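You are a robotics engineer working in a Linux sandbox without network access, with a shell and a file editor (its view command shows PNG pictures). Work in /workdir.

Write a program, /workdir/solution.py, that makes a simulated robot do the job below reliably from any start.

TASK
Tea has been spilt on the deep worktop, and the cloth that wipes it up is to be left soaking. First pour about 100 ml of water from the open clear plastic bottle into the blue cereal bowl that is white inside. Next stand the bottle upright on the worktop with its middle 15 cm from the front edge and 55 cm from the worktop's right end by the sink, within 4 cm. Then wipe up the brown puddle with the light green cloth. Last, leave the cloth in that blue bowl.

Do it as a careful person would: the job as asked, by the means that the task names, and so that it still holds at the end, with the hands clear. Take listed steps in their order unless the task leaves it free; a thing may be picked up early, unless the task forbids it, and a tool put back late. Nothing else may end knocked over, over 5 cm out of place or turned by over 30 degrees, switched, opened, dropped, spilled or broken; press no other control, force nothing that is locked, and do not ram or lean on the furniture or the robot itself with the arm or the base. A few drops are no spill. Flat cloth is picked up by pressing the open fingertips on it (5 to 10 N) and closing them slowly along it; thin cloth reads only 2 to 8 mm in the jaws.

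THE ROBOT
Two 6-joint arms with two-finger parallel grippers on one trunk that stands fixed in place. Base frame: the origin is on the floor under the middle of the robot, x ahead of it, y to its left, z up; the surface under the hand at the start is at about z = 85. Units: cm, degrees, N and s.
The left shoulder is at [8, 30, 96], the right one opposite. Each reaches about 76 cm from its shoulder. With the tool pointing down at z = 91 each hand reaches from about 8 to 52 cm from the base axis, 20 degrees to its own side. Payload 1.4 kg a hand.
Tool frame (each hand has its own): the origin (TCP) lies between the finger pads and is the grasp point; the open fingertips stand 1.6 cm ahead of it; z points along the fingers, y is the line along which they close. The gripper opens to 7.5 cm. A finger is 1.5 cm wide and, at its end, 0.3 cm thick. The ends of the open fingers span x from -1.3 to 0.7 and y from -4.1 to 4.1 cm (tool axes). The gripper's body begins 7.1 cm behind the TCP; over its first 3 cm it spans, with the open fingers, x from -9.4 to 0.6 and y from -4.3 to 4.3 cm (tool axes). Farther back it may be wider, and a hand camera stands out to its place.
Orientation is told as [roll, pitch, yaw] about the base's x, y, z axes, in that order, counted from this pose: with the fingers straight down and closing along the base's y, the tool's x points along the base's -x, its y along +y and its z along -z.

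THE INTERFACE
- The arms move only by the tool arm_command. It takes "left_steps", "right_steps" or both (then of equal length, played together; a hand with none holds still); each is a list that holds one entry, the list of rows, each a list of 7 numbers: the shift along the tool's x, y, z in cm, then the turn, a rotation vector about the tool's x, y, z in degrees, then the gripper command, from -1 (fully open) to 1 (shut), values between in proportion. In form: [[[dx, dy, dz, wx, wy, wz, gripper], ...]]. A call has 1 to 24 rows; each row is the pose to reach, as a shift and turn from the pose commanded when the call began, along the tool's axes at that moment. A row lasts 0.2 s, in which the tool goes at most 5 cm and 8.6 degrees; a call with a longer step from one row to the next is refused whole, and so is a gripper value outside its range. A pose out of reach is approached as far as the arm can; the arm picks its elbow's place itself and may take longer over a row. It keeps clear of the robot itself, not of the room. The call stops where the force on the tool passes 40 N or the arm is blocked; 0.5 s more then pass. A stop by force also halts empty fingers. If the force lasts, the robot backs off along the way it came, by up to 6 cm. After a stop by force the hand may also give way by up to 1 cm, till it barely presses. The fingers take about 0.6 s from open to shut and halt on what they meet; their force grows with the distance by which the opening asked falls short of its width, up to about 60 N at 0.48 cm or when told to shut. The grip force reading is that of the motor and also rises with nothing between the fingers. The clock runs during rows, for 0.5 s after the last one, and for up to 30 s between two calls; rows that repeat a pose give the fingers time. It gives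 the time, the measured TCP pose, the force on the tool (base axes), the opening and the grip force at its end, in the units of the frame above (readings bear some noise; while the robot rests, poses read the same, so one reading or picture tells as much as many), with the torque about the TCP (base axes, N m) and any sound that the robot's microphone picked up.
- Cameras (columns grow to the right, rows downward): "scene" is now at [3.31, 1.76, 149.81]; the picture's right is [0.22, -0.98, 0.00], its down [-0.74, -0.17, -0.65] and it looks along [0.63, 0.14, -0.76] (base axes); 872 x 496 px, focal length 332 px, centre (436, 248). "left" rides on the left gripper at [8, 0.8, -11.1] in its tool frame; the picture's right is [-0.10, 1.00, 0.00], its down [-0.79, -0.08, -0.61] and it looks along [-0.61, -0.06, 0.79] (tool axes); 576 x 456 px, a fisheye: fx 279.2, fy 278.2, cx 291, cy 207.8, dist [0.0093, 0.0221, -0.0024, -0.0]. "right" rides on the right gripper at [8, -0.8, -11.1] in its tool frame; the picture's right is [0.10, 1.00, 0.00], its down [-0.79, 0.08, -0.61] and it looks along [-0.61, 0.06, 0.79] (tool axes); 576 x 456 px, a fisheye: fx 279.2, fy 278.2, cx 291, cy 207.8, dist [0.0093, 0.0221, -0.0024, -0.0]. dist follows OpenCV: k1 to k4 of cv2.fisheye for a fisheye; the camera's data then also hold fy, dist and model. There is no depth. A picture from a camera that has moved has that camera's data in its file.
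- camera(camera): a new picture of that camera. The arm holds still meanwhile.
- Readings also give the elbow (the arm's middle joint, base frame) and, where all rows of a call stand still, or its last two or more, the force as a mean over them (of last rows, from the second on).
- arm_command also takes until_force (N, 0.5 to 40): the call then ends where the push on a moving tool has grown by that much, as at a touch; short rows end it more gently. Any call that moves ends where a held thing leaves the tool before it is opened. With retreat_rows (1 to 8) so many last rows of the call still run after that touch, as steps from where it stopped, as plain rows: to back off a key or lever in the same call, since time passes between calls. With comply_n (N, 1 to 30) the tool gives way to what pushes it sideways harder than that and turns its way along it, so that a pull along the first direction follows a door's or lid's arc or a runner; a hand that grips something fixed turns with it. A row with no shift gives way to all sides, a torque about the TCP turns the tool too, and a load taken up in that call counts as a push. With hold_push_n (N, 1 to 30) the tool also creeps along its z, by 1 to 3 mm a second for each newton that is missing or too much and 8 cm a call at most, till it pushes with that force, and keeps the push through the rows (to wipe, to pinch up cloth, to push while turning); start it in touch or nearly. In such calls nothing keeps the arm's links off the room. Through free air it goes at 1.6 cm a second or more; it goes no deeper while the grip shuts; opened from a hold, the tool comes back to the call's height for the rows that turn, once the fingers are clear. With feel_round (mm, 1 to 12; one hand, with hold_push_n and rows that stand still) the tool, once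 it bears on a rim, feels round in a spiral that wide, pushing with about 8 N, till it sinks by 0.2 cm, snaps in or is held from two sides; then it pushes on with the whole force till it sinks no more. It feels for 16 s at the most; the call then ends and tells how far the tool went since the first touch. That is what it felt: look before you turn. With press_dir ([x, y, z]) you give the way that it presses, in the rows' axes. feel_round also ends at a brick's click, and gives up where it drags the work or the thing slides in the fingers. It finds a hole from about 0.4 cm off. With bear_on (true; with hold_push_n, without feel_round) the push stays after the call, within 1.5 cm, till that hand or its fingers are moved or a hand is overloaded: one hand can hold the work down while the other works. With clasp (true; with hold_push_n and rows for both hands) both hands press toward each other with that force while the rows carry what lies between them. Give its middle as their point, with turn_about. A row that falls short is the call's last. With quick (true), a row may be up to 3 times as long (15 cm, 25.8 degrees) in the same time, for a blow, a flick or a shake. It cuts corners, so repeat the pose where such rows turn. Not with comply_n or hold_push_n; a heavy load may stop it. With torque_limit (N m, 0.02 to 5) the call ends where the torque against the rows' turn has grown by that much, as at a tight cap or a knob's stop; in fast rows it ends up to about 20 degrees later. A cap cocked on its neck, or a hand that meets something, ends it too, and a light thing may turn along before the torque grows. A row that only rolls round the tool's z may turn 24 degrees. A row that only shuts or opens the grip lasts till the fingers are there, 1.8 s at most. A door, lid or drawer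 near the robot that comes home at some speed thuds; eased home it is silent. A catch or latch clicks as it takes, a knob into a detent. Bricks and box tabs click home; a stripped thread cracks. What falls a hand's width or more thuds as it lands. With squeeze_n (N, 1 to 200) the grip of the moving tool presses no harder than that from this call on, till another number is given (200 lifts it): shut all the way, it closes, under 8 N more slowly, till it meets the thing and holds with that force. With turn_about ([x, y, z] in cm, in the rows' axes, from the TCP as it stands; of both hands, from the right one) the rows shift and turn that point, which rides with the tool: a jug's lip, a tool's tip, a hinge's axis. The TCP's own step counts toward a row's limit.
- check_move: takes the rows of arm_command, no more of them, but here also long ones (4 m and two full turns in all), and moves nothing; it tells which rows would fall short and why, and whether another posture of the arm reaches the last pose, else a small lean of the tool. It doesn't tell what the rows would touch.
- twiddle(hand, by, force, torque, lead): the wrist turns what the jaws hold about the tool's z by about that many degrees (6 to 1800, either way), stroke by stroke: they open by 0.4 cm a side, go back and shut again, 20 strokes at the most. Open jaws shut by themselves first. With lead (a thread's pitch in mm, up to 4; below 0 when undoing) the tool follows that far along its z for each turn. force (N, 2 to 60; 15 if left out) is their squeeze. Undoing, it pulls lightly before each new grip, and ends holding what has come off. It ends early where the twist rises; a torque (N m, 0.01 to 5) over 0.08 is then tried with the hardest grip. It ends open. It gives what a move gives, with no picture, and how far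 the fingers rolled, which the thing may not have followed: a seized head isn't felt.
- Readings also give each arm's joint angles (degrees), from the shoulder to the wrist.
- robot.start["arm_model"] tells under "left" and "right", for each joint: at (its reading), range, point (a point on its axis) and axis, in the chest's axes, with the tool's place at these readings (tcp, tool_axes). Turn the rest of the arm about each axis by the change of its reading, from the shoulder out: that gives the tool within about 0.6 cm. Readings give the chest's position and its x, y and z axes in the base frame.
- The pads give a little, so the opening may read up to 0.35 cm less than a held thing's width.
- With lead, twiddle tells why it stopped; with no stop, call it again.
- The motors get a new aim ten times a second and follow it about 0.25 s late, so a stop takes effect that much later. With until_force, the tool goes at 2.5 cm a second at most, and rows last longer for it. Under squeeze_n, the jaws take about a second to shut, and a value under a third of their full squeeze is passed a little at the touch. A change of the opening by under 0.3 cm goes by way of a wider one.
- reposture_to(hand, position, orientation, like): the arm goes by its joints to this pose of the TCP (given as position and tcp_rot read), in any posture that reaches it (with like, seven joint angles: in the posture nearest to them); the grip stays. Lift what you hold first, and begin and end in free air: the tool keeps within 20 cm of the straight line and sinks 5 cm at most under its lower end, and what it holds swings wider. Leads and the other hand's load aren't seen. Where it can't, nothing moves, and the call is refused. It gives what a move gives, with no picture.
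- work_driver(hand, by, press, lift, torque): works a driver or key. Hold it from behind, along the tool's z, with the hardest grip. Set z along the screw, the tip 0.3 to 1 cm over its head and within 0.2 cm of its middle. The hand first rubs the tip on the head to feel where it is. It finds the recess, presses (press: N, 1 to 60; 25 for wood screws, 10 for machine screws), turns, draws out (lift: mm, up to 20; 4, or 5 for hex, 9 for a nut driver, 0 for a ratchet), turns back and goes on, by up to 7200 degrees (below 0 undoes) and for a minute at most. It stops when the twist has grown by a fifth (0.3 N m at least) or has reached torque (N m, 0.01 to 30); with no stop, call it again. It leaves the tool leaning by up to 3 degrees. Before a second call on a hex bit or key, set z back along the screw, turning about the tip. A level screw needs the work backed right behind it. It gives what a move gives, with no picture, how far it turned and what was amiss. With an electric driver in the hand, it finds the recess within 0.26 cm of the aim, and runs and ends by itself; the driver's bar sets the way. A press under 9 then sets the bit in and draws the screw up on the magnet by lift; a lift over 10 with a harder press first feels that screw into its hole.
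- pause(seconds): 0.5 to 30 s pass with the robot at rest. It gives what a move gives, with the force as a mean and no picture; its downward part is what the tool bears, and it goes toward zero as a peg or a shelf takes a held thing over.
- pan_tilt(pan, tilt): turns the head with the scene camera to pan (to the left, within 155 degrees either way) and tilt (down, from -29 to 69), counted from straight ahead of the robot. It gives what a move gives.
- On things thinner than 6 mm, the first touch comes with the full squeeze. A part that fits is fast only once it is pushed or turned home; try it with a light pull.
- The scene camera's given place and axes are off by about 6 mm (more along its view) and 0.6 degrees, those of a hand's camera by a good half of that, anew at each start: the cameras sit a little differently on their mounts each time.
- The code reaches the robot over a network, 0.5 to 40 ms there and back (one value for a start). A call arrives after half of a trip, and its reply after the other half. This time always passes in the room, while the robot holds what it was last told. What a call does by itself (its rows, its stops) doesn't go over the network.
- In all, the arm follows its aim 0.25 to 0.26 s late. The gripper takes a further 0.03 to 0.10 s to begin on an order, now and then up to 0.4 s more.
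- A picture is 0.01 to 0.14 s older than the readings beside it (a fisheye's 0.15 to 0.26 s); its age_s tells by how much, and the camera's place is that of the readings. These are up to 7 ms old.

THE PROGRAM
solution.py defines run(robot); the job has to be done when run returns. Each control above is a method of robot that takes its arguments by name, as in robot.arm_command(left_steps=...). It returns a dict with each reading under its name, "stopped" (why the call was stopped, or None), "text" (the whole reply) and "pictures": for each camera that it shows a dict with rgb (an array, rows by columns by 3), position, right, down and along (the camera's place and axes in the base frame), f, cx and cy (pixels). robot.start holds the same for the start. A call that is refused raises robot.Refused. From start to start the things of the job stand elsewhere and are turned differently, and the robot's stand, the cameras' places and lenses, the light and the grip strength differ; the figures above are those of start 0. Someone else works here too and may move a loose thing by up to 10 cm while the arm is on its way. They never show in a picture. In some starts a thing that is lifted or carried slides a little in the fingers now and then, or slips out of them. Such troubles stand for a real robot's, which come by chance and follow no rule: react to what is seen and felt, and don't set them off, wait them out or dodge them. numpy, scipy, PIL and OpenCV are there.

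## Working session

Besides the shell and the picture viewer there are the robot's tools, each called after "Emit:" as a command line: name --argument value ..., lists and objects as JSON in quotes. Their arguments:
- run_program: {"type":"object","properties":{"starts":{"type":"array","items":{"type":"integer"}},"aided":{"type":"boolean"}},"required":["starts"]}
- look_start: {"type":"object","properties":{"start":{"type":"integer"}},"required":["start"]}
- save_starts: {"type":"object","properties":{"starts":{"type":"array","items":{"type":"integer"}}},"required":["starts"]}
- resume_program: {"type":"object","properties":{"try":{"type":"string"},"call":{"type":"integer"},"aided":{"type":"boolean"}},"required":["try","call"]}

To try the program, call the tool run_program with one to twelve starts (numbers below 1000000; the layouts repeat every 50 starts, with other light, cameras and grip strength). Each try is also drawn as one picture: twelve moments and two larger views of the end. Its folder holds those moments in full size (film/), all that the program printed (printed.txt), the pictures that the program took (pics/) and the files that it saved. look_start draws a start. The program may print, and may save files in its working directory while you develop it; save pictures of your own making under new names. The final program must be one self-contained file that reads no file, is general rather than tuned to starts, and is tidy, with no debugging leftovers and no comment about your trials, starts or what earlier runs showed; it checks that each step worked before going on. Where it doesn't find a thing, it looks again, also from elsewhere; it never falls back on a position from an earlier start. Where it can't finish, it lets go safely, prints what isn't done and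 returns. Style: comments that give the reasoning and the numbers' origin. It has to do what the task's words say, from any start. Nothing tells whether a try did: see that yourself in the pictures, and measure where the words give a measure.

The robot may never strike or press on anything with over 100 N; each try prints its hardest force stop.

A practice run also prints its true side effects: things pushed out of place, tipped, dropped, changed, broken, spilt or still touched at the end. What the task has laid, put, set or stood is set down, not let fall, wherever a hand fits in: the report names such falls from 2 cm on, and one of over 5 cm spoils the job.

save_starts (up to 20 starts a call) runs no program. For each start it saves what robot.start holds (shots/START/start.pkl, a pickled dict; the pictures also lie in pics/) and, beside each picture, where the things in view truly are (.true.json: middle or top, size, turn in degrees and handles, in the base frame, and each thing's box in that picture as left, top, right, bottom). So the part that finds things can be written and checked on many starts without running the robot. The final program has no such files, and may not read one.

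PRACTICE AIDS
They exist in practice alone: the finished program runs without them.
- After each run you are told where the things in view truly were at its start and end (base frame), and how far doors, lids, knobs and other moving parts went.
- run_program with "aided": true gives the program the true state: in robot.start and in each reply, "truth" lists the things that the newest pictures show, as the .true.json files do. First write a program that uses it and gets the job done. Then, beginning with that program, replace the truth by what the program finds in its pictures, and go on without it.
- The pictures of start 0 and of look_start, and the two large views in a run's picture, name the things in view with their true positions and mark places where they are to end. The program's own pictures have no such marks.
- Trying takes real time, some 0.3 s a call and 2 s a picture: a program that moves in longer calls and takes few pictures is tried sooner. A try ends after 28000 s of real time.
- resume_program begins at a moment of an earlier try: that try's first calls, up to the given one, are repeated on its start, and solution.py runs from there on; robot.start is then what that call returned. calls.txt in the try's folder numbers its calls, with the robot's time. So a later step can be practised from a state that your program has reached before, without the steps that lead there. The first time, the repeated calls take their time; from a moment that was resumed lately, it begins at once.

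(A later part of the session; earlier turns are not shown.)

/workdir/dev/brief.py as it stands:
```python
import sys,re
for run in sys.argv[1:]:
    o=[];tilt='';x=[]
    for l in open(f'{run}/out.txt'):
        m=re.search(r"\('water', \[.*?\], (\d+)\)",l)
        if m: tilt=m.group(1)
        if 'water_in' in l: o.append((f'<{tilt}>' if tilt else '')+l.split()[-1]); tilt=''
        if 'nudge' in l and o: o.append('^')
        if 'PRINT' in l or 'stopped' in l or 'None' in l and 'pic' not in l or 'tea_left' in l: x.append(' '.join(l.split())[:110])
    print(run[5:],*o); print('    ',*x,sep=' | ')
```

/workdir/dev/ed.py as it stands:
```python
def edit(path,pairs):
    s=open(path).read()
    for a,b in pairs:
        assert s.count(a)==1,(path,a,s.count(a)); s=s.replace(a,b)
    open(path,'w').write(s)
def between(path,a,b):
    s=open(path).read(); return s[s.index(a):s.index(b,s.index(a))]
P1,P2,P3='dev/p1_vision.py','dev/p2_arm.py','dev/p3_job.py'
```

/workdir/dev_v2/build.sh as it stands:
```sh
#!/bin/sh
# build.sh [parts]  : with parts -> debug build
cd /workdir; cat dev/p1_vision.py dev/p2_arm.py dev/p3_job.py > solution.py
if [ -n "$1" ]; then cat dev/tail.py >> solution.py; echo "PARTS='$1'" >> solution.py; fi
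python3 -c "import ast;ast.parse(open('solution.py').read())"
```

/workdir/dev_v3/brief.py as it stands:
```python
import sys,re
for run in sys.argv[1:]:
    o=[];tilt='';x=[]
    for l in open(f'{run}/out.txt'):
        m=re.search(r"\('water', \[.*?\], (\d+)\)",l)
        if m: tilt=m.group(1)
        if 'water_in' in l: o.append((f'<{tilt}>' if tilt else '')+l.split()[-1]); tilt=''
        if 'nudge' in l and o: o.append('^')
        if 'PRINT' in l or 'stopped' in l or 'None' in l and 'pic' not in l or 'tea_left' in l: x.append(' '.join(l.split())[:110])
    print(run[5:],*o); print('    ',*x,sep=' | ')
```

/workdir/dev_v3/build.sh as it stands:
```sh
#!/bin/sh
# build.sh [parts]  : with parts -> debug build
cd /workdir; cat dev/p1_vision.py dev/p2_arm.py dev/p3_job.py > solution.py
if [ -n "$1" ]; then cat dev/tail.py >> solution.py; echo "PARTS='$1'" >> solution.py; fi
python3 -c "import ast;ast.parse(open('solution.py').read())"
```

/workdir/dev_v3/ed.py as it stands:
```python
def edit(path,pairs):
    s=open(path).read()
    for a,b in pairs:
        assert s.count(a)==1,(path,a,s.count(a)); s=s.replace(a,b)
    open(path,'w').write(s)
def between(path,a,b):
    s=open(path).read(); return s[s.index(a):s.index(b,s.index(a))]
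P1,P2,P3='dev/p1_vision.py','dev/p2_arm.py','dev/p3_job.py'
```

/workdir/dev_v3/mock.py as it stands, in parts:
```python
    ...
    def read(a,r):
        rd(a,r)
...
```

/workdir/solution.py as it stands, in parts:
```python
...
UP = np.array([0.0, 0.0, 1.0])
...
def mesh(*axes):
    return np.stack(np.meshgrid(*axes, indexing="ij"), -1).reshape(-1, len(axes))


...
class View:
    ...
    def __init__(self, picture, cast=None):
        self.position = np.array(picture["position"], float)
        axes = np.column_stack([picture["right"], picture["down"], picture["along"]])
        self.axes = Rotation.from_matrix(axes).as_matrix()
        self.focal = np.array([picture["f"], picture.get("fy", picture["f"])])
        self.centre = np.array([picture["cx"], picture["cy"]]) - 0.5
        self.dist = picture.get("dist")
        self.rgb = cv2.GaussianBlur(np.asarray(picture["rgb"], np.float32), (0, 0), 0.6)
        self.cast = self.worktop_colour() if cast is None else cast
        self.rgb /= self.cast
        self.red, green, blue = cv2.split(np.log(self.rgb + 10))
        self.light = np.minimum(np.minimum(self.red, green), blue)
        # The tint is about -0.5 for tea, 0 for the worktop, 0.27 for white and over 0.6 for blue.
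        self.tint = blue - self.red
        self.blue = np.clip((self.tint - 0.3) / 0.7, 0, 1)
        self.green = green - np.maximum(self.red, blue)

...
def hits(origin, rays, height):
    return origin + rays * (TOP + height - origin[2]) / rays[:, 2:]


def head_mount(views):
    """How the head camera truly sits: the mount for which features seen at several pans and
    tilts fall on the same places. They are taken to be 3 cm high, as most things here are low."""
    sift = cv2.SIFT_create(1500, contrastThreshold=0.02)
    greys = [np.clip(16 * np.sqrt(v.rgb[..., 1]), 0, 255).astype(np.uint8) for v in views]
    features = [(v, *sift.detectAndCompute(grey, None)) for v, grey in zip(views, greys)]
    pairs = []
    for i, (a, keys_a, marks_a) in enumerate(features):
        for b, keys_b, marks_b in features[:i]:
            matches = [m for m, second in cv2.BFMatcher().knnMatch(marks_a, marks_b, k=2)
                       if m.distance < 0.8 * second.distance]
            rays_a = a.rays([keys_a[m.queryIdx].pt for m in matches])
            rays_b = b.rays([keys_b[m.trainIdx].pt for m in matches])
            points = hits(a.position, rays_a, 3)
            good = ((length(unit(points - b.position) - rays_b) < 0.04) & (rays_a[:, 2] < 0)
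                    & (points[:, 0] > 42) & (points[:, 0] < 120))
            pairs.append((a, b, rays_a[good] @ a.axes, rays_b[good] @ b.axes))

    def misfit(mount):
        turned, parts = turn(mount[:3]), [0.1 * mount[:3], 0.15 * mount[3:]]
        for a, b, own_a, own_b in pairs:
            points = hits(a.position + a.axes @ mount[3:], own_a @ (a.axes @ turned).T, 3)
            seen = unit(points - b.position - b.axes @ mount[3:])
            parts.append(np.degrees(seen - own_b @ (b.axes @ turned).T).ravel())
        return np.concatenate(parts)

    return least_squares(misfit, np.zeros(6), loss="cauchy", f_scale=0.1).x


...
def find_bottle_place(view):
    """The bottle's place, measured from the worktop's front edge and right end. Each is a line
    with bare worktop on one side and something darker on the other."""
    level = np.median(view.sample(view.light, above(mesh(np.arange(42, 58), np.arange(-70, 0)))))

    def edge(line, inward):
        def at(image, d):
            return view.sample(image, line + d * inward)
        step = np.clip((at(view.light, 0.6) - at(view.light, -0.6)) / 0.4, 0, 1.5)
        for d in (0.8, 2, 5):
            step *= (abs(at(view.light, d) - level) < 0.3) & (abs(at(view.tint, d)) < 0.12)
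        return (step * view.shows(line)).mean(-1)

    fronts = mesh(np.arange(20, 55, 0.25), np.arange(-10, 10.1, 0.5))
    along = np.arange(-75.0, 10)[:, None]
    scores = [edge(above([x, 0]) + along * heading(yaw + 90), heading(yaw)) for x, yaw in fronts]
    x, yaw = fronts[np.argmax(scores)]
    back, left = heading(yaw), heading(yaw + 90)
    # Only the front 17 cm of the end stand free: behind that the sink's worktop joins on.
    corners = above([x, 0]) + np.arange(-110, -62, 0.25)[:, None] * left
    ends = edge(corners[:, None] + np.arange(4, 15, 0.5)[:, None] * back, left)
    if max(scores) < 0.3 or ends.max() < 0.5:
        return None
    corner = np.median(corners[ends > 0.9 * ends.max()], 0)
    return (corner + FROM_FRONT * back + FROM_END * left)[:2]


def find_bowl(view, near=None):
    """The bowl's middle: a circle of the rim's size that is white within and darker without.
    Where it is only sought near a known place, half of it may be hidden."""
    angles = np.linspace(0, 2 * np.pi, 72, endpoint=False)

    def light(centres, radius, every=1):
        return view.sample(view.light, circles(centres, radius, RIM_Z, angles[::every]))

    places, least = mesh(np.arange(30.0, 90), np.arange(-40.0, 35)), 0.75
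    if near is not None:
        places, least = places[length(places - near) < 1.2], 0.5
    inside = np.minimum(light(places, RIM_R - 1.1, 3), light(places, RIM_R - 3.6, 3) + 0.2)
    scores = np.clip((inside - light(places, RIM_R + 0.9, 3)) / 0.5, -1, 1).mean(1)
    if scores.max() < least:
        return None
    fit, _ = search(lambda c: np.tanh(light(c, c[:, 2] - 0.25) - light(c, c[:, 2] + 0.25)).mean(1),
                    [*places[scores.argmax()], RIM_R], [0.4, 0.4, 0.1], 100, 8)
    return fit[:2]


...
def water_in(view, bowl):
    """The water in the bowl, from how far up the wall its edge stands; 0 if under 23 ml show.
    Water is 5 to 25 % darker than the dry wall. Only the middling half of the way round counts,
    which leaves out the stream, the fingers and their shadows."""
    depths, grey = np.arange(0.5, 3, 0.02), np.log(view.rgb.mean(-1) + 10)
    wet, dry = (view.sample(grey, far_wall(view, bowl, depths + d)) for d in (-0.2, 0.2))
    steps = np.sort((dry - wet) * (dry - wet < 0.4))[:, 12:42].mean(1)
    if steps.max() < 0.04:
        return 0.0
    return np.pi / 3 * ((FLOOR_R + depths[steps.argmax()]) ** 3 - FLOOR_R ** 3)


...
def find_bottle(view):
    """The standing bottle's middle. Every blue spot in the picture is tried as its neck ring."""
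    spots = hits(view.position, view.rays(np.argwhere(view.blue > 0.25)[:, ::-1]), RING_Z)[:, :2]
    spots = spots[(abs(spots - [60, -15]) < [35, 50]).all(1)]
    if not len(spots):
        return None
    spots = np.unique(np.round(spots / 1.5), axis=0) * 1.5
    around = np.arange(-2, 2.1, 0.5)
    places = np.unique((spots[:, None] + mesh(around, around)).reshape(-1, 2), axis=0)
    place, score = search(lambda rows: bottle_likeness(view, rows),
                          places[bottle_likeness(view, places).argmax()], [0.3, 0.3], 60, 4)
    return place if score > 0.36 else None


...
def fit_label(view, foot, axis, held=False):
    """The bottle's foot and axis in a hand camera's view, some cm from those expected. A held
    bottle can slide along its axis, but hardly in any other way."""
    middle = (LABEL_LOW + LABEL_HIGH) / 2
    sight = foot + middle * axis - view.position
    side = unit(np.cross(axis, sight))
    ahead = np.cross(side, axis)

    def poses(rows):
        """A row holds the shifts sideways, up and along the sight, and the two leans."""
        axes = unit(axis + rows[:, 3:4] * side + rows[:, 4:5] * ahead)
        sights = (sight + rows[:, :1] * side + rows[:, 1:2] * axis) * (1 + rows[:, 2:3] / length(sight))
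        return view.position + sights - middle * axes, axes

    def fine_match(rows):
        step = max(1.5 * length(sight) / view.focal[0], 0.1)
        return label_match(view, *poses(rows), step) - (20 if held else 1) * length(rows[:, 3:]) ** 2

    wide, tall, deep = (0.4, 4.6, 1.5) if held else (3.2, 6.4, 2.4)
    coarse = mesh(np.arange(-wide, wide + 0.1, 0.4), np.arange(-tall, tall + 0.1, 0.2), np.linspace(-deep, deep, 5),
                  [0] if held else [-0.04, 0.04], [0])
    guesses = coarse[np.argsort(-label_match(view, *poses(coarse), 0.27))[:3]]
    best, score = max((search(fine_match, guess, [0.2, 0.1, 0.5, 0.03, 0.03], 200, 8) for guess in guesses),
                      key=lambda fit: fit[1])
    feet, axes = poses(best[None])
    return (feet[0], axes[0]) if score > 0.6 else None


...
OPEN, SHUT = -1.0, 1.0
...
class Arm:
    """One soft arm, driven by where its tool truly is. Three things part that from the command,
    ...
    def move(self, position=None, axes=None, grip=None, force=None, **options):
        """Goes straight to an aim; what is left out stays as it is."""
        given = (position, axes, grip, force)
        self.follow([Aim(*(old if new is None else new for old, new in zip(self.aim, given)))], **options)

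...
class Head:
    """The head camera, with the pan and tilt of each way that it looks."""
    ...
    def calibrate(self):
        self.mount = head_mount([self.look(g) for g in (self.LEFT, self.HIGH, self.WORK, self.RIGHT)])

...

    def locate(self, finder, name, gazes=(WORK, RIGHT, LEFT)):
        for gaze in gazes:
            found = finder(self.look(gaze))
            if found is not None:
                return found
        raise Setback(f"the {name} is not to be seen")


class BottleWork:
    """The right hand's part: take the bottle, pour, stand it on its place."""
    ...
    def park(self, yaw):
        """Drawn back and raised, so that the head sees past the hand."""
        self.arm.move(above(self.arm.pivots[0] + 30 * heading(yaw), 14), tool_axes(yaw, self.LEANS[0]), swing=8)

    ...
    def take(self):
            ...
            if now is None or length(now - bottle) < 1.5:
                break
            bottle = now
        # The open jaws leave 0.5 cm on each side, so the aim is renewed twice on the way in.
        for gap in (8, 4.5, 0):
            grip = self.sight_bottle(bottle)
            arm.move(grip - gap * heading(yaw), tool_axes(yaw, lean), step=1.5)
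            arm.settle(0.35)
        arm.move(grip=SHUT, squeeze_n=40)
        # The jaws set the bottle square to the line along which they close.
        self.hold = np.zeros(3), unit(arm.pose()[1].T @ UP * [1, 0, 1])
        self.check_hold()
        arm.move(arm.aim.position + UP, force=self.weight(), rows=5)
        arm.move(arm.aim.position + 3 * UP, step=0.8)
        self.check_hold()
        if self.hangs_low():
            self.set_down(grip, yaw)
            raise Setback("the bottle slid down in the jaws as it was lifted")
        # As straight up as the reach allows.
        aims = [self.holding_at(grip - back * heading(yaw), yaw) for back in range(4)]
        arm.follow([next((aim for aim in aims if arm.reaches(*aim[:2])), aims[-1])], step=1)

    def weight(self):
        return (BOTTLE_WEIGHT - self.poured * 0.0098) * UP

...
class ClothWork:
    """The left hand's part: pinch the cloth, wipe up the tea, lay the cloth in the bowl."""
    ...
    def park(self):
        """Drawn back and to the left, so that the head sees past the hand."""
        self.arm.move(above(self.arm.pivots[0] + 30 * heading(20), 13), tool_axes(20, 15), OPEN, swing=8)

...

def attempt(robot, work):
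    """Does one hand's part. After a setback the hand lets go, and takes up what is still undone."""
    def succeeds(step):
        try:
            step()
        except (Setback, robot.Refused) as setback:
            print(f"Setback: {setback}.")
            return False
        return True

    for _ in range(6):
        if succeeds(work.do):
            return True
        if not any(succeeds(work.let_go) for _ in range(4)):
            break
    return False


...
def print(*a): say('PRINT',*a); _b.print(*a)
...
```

Emit:
run_program --starts '[1250,1308,10,1432]' --aided true

```text
start 1250: the program ran to its end; ended at 101 s after 134 calls; force stops 0; side effects: none; picture: runs/022_start1250/film.png
truly, at the start (base frame, cm): water bottle middle [54.9, -15.7, 95.6], turned -13.0 degrees; cereal bowl middle [50.6, -1.6, 88.4], turned -103.0 degrees; deep worktop top [70.0, -1.0, 85.0], turned -90.0 degrees; light green cloth middle [62.8, 14.9, 86.2], its own corners [[66.5, 22.6, 85.4], [70.4, 16.4, 85.3], [66.4, 19.2, 86.7], [68.8, 21.0, 85.3]], 31% lying open; lid middle [38.0, -10.0, 85.6], turned -90.0 degrees; mug middle [62.5, -42.5, 89.7], turned 110.0 degrees; bin handle middle [68.6, 38.0, 94.6], turned to -0.0 degrees (shut 0.0, open 147.0); top left drawer middle [53.1, 49.0, 68.3], slid to 0.0 (shut 0.0, open 42.0); bin pedal middle [70.3, 38.0, 87.1], turned to -0.0 degrees (shut 0.0, open 7.0); teaspoon middle [63.5, -53.5, 85.7], turned -5.0 degrees; top right drawer middle [53.1, -3.0, 68.3], slid to 0.0 (shut 0.0, open 42.0); milk jug middle [73.5, -47.5, 90.0], turned 10.0 degrees; kitchen scale tare button middle [75.9, -39.0, 86.9], slid to -0.0 (shut 0.0, open 0.2); bin liner middle [75.9, 37.8, 102.0];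 pedal bin middle [78.5, 38.0, 98.6], turned -90.0 degrees; soap dispenser middle [79.0, -12.5, 91.8], turned 0.0 degrees
truly, at the end (base frame, cm): water bottle middle [44.4, -25.2, 95.6], turned -21.0 degrees; cereal bowl middle [50.6, -1.6, 88.4], turned -103.0 degrees; deep worktop top [70.0, -1.0, 85.0], turned -90.0 degrees; light green cloth middle [62.8, 14.9, 86.2], its own corners [[66.5, 22.6, 85.4], [70.4, 16.4, 85.3], [66.4, 19.2, 86.7], [68.8, 21.0, 85.3]], 31% lying open; mug middle [62.5, -42.5, 89.7], turned 110.0 degrees; bin handle middle [68.6, 38.0, 94.6], turned to -0.0 degrees (shut 0.0, open 147.0); top left drawer middle [53.1, 49.0, 68.3], slid to 0.0 (shut 0.0, open 42.0); teaspoon middle [63.5, -53.5, 85.7], turned -5.0 degrees; lid middle [38.0, -10.0, 85.6], turned -90.0 degrees; bin pedal middle [70.3, 38.0, 87.1], turned to -0.0 degrees (shut 0.0, open 7.0); measuring jug middle [63.5, -68.5, 92.2], turned -90.0 degrees; spray bottle middle [63.5, 68.5, 98.5], turned -110.0 degrees; bin liner middle [75.9, 37.8, 102.0]; milk jug middle [73.5, -47.5, 90.0], turned 10.0 degrees; pedal bin middle [78.5, 38.0, 98.6], turned -90.0 degrees
truly, parts that move: bin handle turns from 0 (shut) to 147 (open) degrees: -0 at the start, -0 to -0 on the way, -0 at the end; top left drawer slides from 0 (shut) to 420 (open) mm: 0 at the start, 0 to 0 on the way, 0 at the end; bin pedal turns from 0 (shut) to 7 (open) degrees: -0 at the start, -0 to -0 on the way, -0 at the end; top right drawer slides from 0 (shut) to 420 (open) mm: 0 at the start, 0 to 0 on the way, 0 at the end; kitchen scale tare button slides from 0 (shut) to 2 (open) mm: -0 at the start, -0 to -0 on the way, -0 at the end; soap dispenser pump slides from 0 (shut) to 13 (open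) mm: -0 at the start, -0 to -0 on the way, -0 at the end
FAKE short dose 88
Not done: wiping up the tea; leaving the cloth in the bowl.

start 1308: the program ran to its end; ended at 114 s after 151 calls; force stops 0; side effects: none; picture: runs/022_start1308/film.png
truly, at the start (base frame, cm): water bottle middle [51.8, -25.2, 95.6], turned 83.0 degrees; cereal bowl middle [53.4, -8.4, 88.4], turned 87.0 degrees; deep worktop top [70.0, -6.0, 85.0], turned -90.0 degrees; light green cloth middle [62.8, 9.9, 86.2], its own corners [[66.5, 17.6, 85.4], [70.4, 11.4, 85.3], [66.4, 14.2, 86.7], [68.8, 16.0, 85.3]], 31% lying open; lid middle [38.0, -15.0, 85.6], turned -90.0 degrees; top left drawer middle [53.1, 44.0, 68.3], slid to 0.0 (shut 0.0, open 42.0); bin handle middle [68.6, 33.0, 94.6], turned to -0.0 degrees (shut 0.0, open 147.0); bin pedal middle [70.3, 33.0, 87.1], turned to -0.0 degrees (shut 0.0, open 7.0); mug middle [62.5, -47.5, 89.7], turned 110.0 degrees; top right drawer middle [53.1, -8.0, 68.3], slid to 0.0 (shut 0.0, open 42.0); bin liner middle [75.9, 32.8, 102.0]; pedal bin middle [78.5, 33.0, 98.6], turned -90.0 degrees; spray bottle middle [63.5, 63.5, 98.5], turned -110.0 degrees
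truly, at the end (base frame, cm): water bottle middle [44.6, -30.1, 95.6], turned 74.0 degrees; cereal bowl middle [53.4, -8.4, 88.4], turned 87.0 degrees; deep worktop top [70.0, -6.0, 85.0], turned -90.0 degrees; light green cloth middle [62.8, 9.9, 86.2], its own corners [[66.5, 17.6, 85.4], [70.4, 11.4, 85.3], [66.4, 14.2, 86.7], [68.8, 16.0, 85.3]], 31% lying open; mug middle [62.5, -47.5, 89.7], turned 110.0 degrees; lid middle [38.0, -15.0, 85.6], turned -90.0 degrees; bin handle middle [68.6, 33.0, 94.6], turned to -0.0 degrees (shut 0.0, open 147.0); top left drawer middle [53.1, 44.0, 68.3], slid to 0.0 (shut 0.0, open 42.0); spray bottle middle [63.5, 63.5, 98.5], turned -110.0 degrees; bin pedal middle [70.3, 33.0, 87.1], turned to -0.0 degrees (shut 0.0, open 7.0); teaspoon middle [63.5, -58.5, 85.7], turned -5.0 degrees; spray bottle trigger middle [64.8, 66.9, 107.5], turned to -0.0 degrees (shut 0.0, open 20.0); milk jug middle [73.5, -52.5, 90.0], turned 10.0 degrees; bin liner middle [75.9, 32.8, 102.0]; measuring jug middle [63.5, -73.5, 92.2], turned -90.0 degrees; pedal bin middle [78.5, 33.0, 98.6], turned -90.0 degrees
truly, parts that move: top left drawer slides from 0 (shut) to 420 (open) mm: 0 at the start, 0 to 0 on the way, 0 at the end; bin handle turns from 0 (shut) to 147 (open) degrees: -0 at the start, -0 to -0 on the way, -0 at the end; bin pedal turns from 0 (shut) to 7 (open) degrees: -0 at the start, -0 to -0 on the way, -0 at the end; top right drawer slides from 0 (shut) to 420 (open) mm: 0 at the start, 0 to 0 on the way, 0 at the end; soap dispenser pump slides from 0 (shut) to 13 (open) mm: -0 at the start, -0 to -0 on the way, -0 at the end; kitchen scale tare button slides from 0 (shut) to 2 (open) mm: -0 at the start, -0 to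 -0 on the way, -0 at the end; spray bottle trigger turns from 0 (shut) to 20 (open) degrees: -0 at the start, -0 to -0 on the way, -0 at the end
FAKE short dose 79
Not done: wiping up the tea; leaving the cloth in the bowl.

start 10: the program ran to its end; ended at 136 s after 205 calls; force stops 0; side effects: none; picture: runs/022_start10/film.png
truly, at the start (base frame, cm): water bottle middle [65.2, -35.1, 95.6], turned -151.0 degrees; cereal bowl middle [54.8, -8.9, 88.4], turned -86.0 degrees; deep worktop top [70.0, -6.0, 85.0], turned -90.0 degrees; light green cloth middle [62.8, 9.9, 86.2], its own corners [[66.5, 17.6, 85.4], [70.4, 11.4, 85.3], [66.4, 14.2, 86.7], [68.8, 16.0, 85.3]], 31% lying open; lid middle [38.0, -15.0, 85.6], turned -90.0 degrees; top left drawer middle [53.1, 44.0, 68.3], slid to 0.0 (shut 0.0, open 42.0); mug middle [62.5, -47.5, 89.7], turned 110.0 degrees; bin handle middle [68.6, 33.0, 94.6], turned to -0.0 degrees (shut 0.0, open 147.0); bin pedal middle [70.3, 33.0, 87.1], turned to -0.0 degrees (shut 0.0, open 7.0); top right drawer middle [53.1, -8.0, 68.3], slid to 0.0 (shut 0.0, open 42.0); bin liner middle [75.9, 32.8, 102.0]; teaspoon middle [63.5, -58.5, 85.7], turned -5.0 degrees; kitchen scale tare button middle [75.9, -44.0, 86.9], slid to -0.0 (shut 0.0, open 0.2); pedal bin middle [78.5, 33.0, 98.6], turned -90.0 degrees; milk jug middle [73.5, -52.5, 90.0], turned 10.0 degrees; soap dispenser middle [79.0, -17.5, 91.8], turned 0.0 degrees
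truly, at the end (base frame, cm): water bottle middle [45.1, -30.4, 95.6], turned -147.0 degrees; cereal bowl middle [54.8, -8.9, 88.4], turned -86.0 degrees; deep worktop top [70.0, -6.0, 85.0], turned -90.0 degrees; light green cloth middle [62.8, 9.9, 86.2], its own corners [[66.5, 17.6, 85.4], [70.4, 11.4, 85.3], [66.4, 14.2, 86.7], [68.8, 16.0, 85.3]], 31% lying open; mug middle [62.5, -47.5, 89.7], turned 110.0 degrees; lid middle [38.0, -15.0, 85.6], turned -90.0 degrees; top left drawer middle [53.1, 44.0, 68.3], slid to 0.0 (shut 0.0, open 42.0); bin handle middle [68.6, 33.0, 94.6], turned to -0.0 degrees (shut 0.0, open 147.0); spray bottle middle [63.5, 63.5, 98.5], turned -110.0 degrees; teaspoon middle [63.5, -58.5, 85.7], turned -5.0 degrees; bin pedal middle [70.3, 33.0, 87.1], turned to -0.0 degrees (shut 0.0, open 7.0); spray bottle trigger middle [64.8, 66.9, 107.5], turned to -0.0 degrees (shut 0.0, open 20.0); milk jug middle [73.5, -52.5, 90.0], turned 10.0 degrees; measuring jug middle [63.5, -73.5, 92.2], turned -90.0 degrees; bin liner middle [75.9, 32.8, 102.0]; pedal bin middle [78.5, 33.0, 98.6], turned -90.0 degrees
truly, parts that move: top left drawer slides from 0 (shut) to 420 (open) mm: 0 at the start, 0 to 0 on the way, 0 at the end; bin handle turns from 0 (shut) to 147 (open) degrees: -0 at the start, -0 to -0 on the way, -0 at the end; bin pedal turns from 0 (shut) to 7 (open) degrees: -0 at the start, -0 to -0 on the way, -0 at the end; top right drawer slides from 0 (shut) to 420 (open) mm: 0 at the start, 0 to 0 on the way, 0 at the end; kitchen scale tare button slides from 0 (shut) to 2 (open) mm: -0 at the start, -0 to -0 on the way, -0 at the end; soap dispenser pump slides from 0 (shut) to 13 (open) mm: -0 at the start, -0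 to -0 on the way, -0 at the end; spray bottle trigger turns from 0 (shut) to 20 (open) degrees: -0 at the start, -0 to -0 on the way, -0 at the end; kettle switch turns from 0 (shut) to 14 (open) degrees: 0 at the start, 0 to 0 on the way, 0 at the end
FAKE short dose 77
Not done: wiping up the tea; leaving the cloth in the bowl.

start 1432: the program ran to its end; ended at 91 s after 112 calls; force stops 0; side effects: none; picture: runs/022_start1432/film.png
truly, at the start (base frame, cm): water bottle middle [71.9, -34.6, 95.6], turned -18.0 degrees; cereal bowl middle [56.7, -16.7, 88.4], turned -85.0 degrees; deep worktop top [75.0, -6.0, 85.0], turned -90.0 degrees; light green cloth middle [67.8, 9.9, 86.2], its own corners [[71.5, 17.6, 85.4], [75.4, 11.4, 85.3], [71.4, 14.2, 86.7], [73.8, 16.0, 85.3]], 31% lying open; lid middle [43.0, -15.0, 85.6], turned -90.0 degrees; top left drawer middle [58.1, 44.0, 68.3], slid to 0.0 (shut 0.0, open 42.0); mug middle [67.5, -47.5, 89.7], turned 110.0 degrees; bin handle middle [73.6, 33.0, 94.6], turned to -0.0 degrees (shut 0.0, open 147.0); top right drawer middle [58.1, -8.0, 68.3], slid to 0.0 (shut 0.0, open 42.0); bin pedal middle [75.3, 33.0, 87.1], turned to -0.0 degrees (shut 0.0, open 7.0); teaspoon middle [68.5, -58.5, 85.7], turned -5.0 degrees; bin liner middle [80.9, 32.8, 102.0]; pedal bin middle [83.5, 33.0, 98.6], turned -90.0 degrees; kitchen scale tare button middle [80.9, -44.0, 86.9], slid to -0.0 (shut 0.0, open 0.2); milk jug middle [78.5, -52.5, 90.0], turned 10.0 degrees; spray bottle middle [68.5, 63.5, 98.5], turned -110.0 degrees
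truly, at the end (base frame, cm): water bottle middle [49.6, -30.9, 95.6], turned -43.0 degrees; cereal bowl middle [56.7, -16.7, 88.4], turned -85.0 degrees; deep worktop top [75.0, -6.0, 85.0], turned -90.0 degrees; light green cloth middle [67.8, 9.9, 86.2], its own corners [[71.5, 17.6, 85.4], [75.4, 11.4, 85.3], [71.4, 14.2, 86.7], [73.8, 16.0, 85.3]], 31% lying open; lid middle [43.0, -15.0, 85.6], turned -90.0 degrees; mug middle [67.5, -47.5, 89.7], turned 110.0 degrees; top left drawer middle [58.1, 44.0, 68.3], slid to 0.0 (shut 0.0, open 42.0); bin handle middle [73.6, 33.0, 94.6], turned to -0.0 degrees (shut 0.0, open 147.0); spray bottle middle [68.5, 63.5, 98.5], turned -110.0 degrees; bin pedal middle [75.3, 33.0, 87.1], turned to -0.0 degrees (shut 0.0, open 7.0); teaspoon middle [68.5, -58.5, 85.7], turned -5.0 degrees
truly, parts that move: top left drawer slides from 0 (shut) to 420 (open) mm: 0 at the start, 0 to 0 on the way, 0 at the end; bin handle turns from 0 (shut) to 147 (open) degrees: -0 at the start, -0 to -0 on the way, -0 at the end; top right drawer slides from 0 (shut) to 420 (open) mm: 0 at the start, 0 to 0 on the way, 0 at the end; bin pedal turns from 0 (shut) to 7 (open) degrees: -0 at the start, -0 to -0 on the way, -0 at the end; kitchen scale tare button slides from 0 (shut) to 2 (open) mm: -0 at the start, -0 to -0 on the way, -0 at the end; soap dispenser pump slides from 0 (shut) to 13 (open) mm: -0 at the start, -0 to -0 on the way, -0 at the end; kettle switch turns from 0 (shut) to 14 (open) degrees: 0 at the start, 0 to 0 on the way, 0 at the end; hand vacuum power button slides from 0 (shut) to 2 (open) mm: -0 at the start, -0 to -0 on the way, -0 at the end
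FAKE short dose 73
Not done: wiping up the tea; leaving the cloth in the bowl.
```

```bash
cd /workdir; python3 dev/brief.py runs/022_* | sed -E 's/(<[0-9]+>)?0\/0 //g; s/(\^ )+/^ /g' | cut -c1-400
```

```text
022_start10 ^ 23/23 23/23 23/24 ^ <82>24/23 37/40 44/44 50/23 54/64 <82>57/60 61/56 ^ <82>60/64 63/61 <82>70/70 ^ <61>82/80 ^ <61>90/88 ^ <61>100/100 ^ ^
     | [34] t=31.6 nudge r [-0.04 -0.09 -0.37] [-0.3 0.5 0.3] ['stopped in row 5 (right hand): the arm was blocked; t | PRINT FAKE short dose 77 | PRINT Not done: wiping up the tea; leaving the cloth in the bowl.
022_start1250 ^ 23/23 <81>23/29 23/23 ^ 29/38 38/44 47/39 ^ <82>48/57 60/63 63/67 73/23 <82>73/82 <62>88/92 <62>92/93
     | PRINT FAKE short dose 88 | PRINT Not done: wiping up the tea; leaving the cloth in the bowl.
022_start1308 ^ 23/23 32/24 38/33 ^ <82>37/42 48/44 49/47 ^ 50/53 57/54 66/58 68/64 <61>84/79 <61>95/88 <61>104/97
     | PRINT FAKE short dose 79 | PRINT Not done: wiping up the tea; leaving the cloth in the bowl.
022_start1432 ^ <81>0/23 <81>23/23 23/23 ^ <82>23/23 <82>39/34 47/44 57/58 <63>74/74 <63>95/97
     | PRINT FAKE short dose 73 | PRINT Not done: wiping up the tea; leaving the cloth in the bowl.
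```

```bash
cd /workdir && python3 - <<'E'
exec(open('dev/ed.py').read())
edit(P1,[
("""        self.red, green, blue = cv2.split(np.log(self.rgb + 10))
""","""        # The added 10 grey levels keep the grain of dark parts from counting as colour.
        self.red, green, blue = cv2.split(np.log(self.rgb + 10))
"""),
("""            points = hits(a.position, rays_a, 3)
            good""","""            points = hits(a.position, rays_a, 3)
            # A true match lies on the worktop, and within four times the stated 0.6 degrees.
            good"""),
("""    fronts = mesh(""","""    # The robot faces the worktop roughly squarely, and stands within reach of it.
    fronts = mesh("""),
("""    places, least = mesh(np.arange(30.0, 90)""","""    # The bowl is sought wherever both hands reach, and three quarters of its rim have to show.
    places, least = mesh(np.arange(30.0, 90)"""),
("""    if steps.max() < 0.04:
        return 0.0
""","""    if steps.max() < 0.04:
        return 0.0
    # Between floor and edge the water fills a cut cone.
"""),
("""    spots = spots[(abs(spots""","""    # Only those about the right hand's reach count.
    spots = spots[(abs(spots"""),
("""    return place if score > 0.36 else None""","""    # Other blue things lack one of the four marks or more, which keeps their product low.
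    return place if score > 0.36 else None"""),
("""    return (feet[0], axes[0]) if score > 0.6 else None""","""    # Band, line and sides each give up to a third, so a chance fit to one of them does not pass.
    return (feet[0], axes[0]) if score > 0.6 else None"""),
])
edit(P3,[
("""        arm.move(grip=SHUT, squeeze_n=40)
""","""        # Some nine times the bottle's weight, yet short of the full squeeze, as the plastic is thin.
        arm.move(grip=SHUT, squeeze_n=40)
"""),
("""        arm.move(arm.aim.position + UP, force=self.weight(), rows=5)
""","""        # The soft arm takes up the weight first, and the hold is checked again once it bears it.
        arm.move(arm.aim.position + UP, force=self.weight(), rows=5)
"""),
("""    def locate(self, finder, name, gazes=(WORK, RIGHT, LEFT)):
""","""    def locate(self, finder, name, gazes=(WORK, RIGHT, LEFT)):
        \"\"\"Looks one way after the other till the thing is found.\"\"\"
"""),
])
s=open(P3).read()
s=s[:s.index("def attempt(")]+'''def succeeds(robot, step):
    try:
        step()
    except (Setback, robot.Refused) as setback:
        print(f"Setback: {setback}.")
        return False
    return True


def attempt(robot, work):
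    """Does one hand's part. After a setback the hand lets go, and takes up what is still undone."""
    for _ in range(6):
        if succeeds(robot, work.do):
            return True
        if not any(succeeds(robot, work.let_go) for _ in range(4)):
            break
    return False


def run(robot):
    head, left, right = Head(robot), Arm(robot, "left"), Arm(robot, "right")
    bottle, cloth = BottleWork(right, head), ClothWork(left, head)

    def get_ready():
        # The fingers begin 2 cm over the worktop, so they rise before they swing.
        for arm in (left, right):
            arm.move(arm.aim.position + [-6, 0, 5], step=4)
        bottle.park(2)
        cloth.park()
        head.calibrate()

    if any(succeeds(robot, get_ready) for _ in range(2)):
        # The bottle comes up a second time only to make sure that it still stands on its place.
        for work in (bottle, cloth, bottle):
            if not attempt(robot, work):
                break
    undone = bottle.undone() + cloth.undone()
    print("Not done: " + "; ".join(undone) + "." if undone else f"Done, with {bottle.poured:.0f} ml in the bowl.")
'''
open(P3,'w').write(s)
E
python3 dev/mock.py 0 12 30 37 && dev/build.sh && wc solution.py && awk 'length>120' solution.py; grep -n -i 'open(\|pickle\|truth\|trial\|start [0-9]\|debug' solution.py; python3 -m pyflakes solution.py 2>&1 | head; cp solution.py dev/final_candidate1.py
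```

```text
Done, with 100 ml in the bowl.
0 time 108 calls 45 pics 45 worst 0.01 right [ 35.75 -29.1   98.39] cpu 1.0 (0, 70) (0, 55) (1.0, 30) 7 (5.0, 2, 30)
Done, with 100 ml in the bowl.
12 time 109 calls 45 pics 45 worst 0.01 right [ 35.75 -29.03  98.38] cpu 1.0 (0, 70) (0, 57) (1.0, 30) 7 (5.0, 2, 30)
Done, with 100 ml in the bowl.
30 time 110 calls 45 pics 45 worst 0.01 right [ 35.73 -29.05  98.39] cpu 1.3 (0, 70) (0, 73) (1.0, 50) 7 (5.0, 2, 48)
Done, with 100 ml in the bowl.
37 time 111 calls 45 pics 45 worst 0.01 right [ 35.74 -29.08  98.38] cpu 1.3 (0, 70) (0, 62) (3.2, 50) 7 (5.0, 2, 42)
 1214  7413 58941 solution.py
python3.13: No module named pyflakes
```

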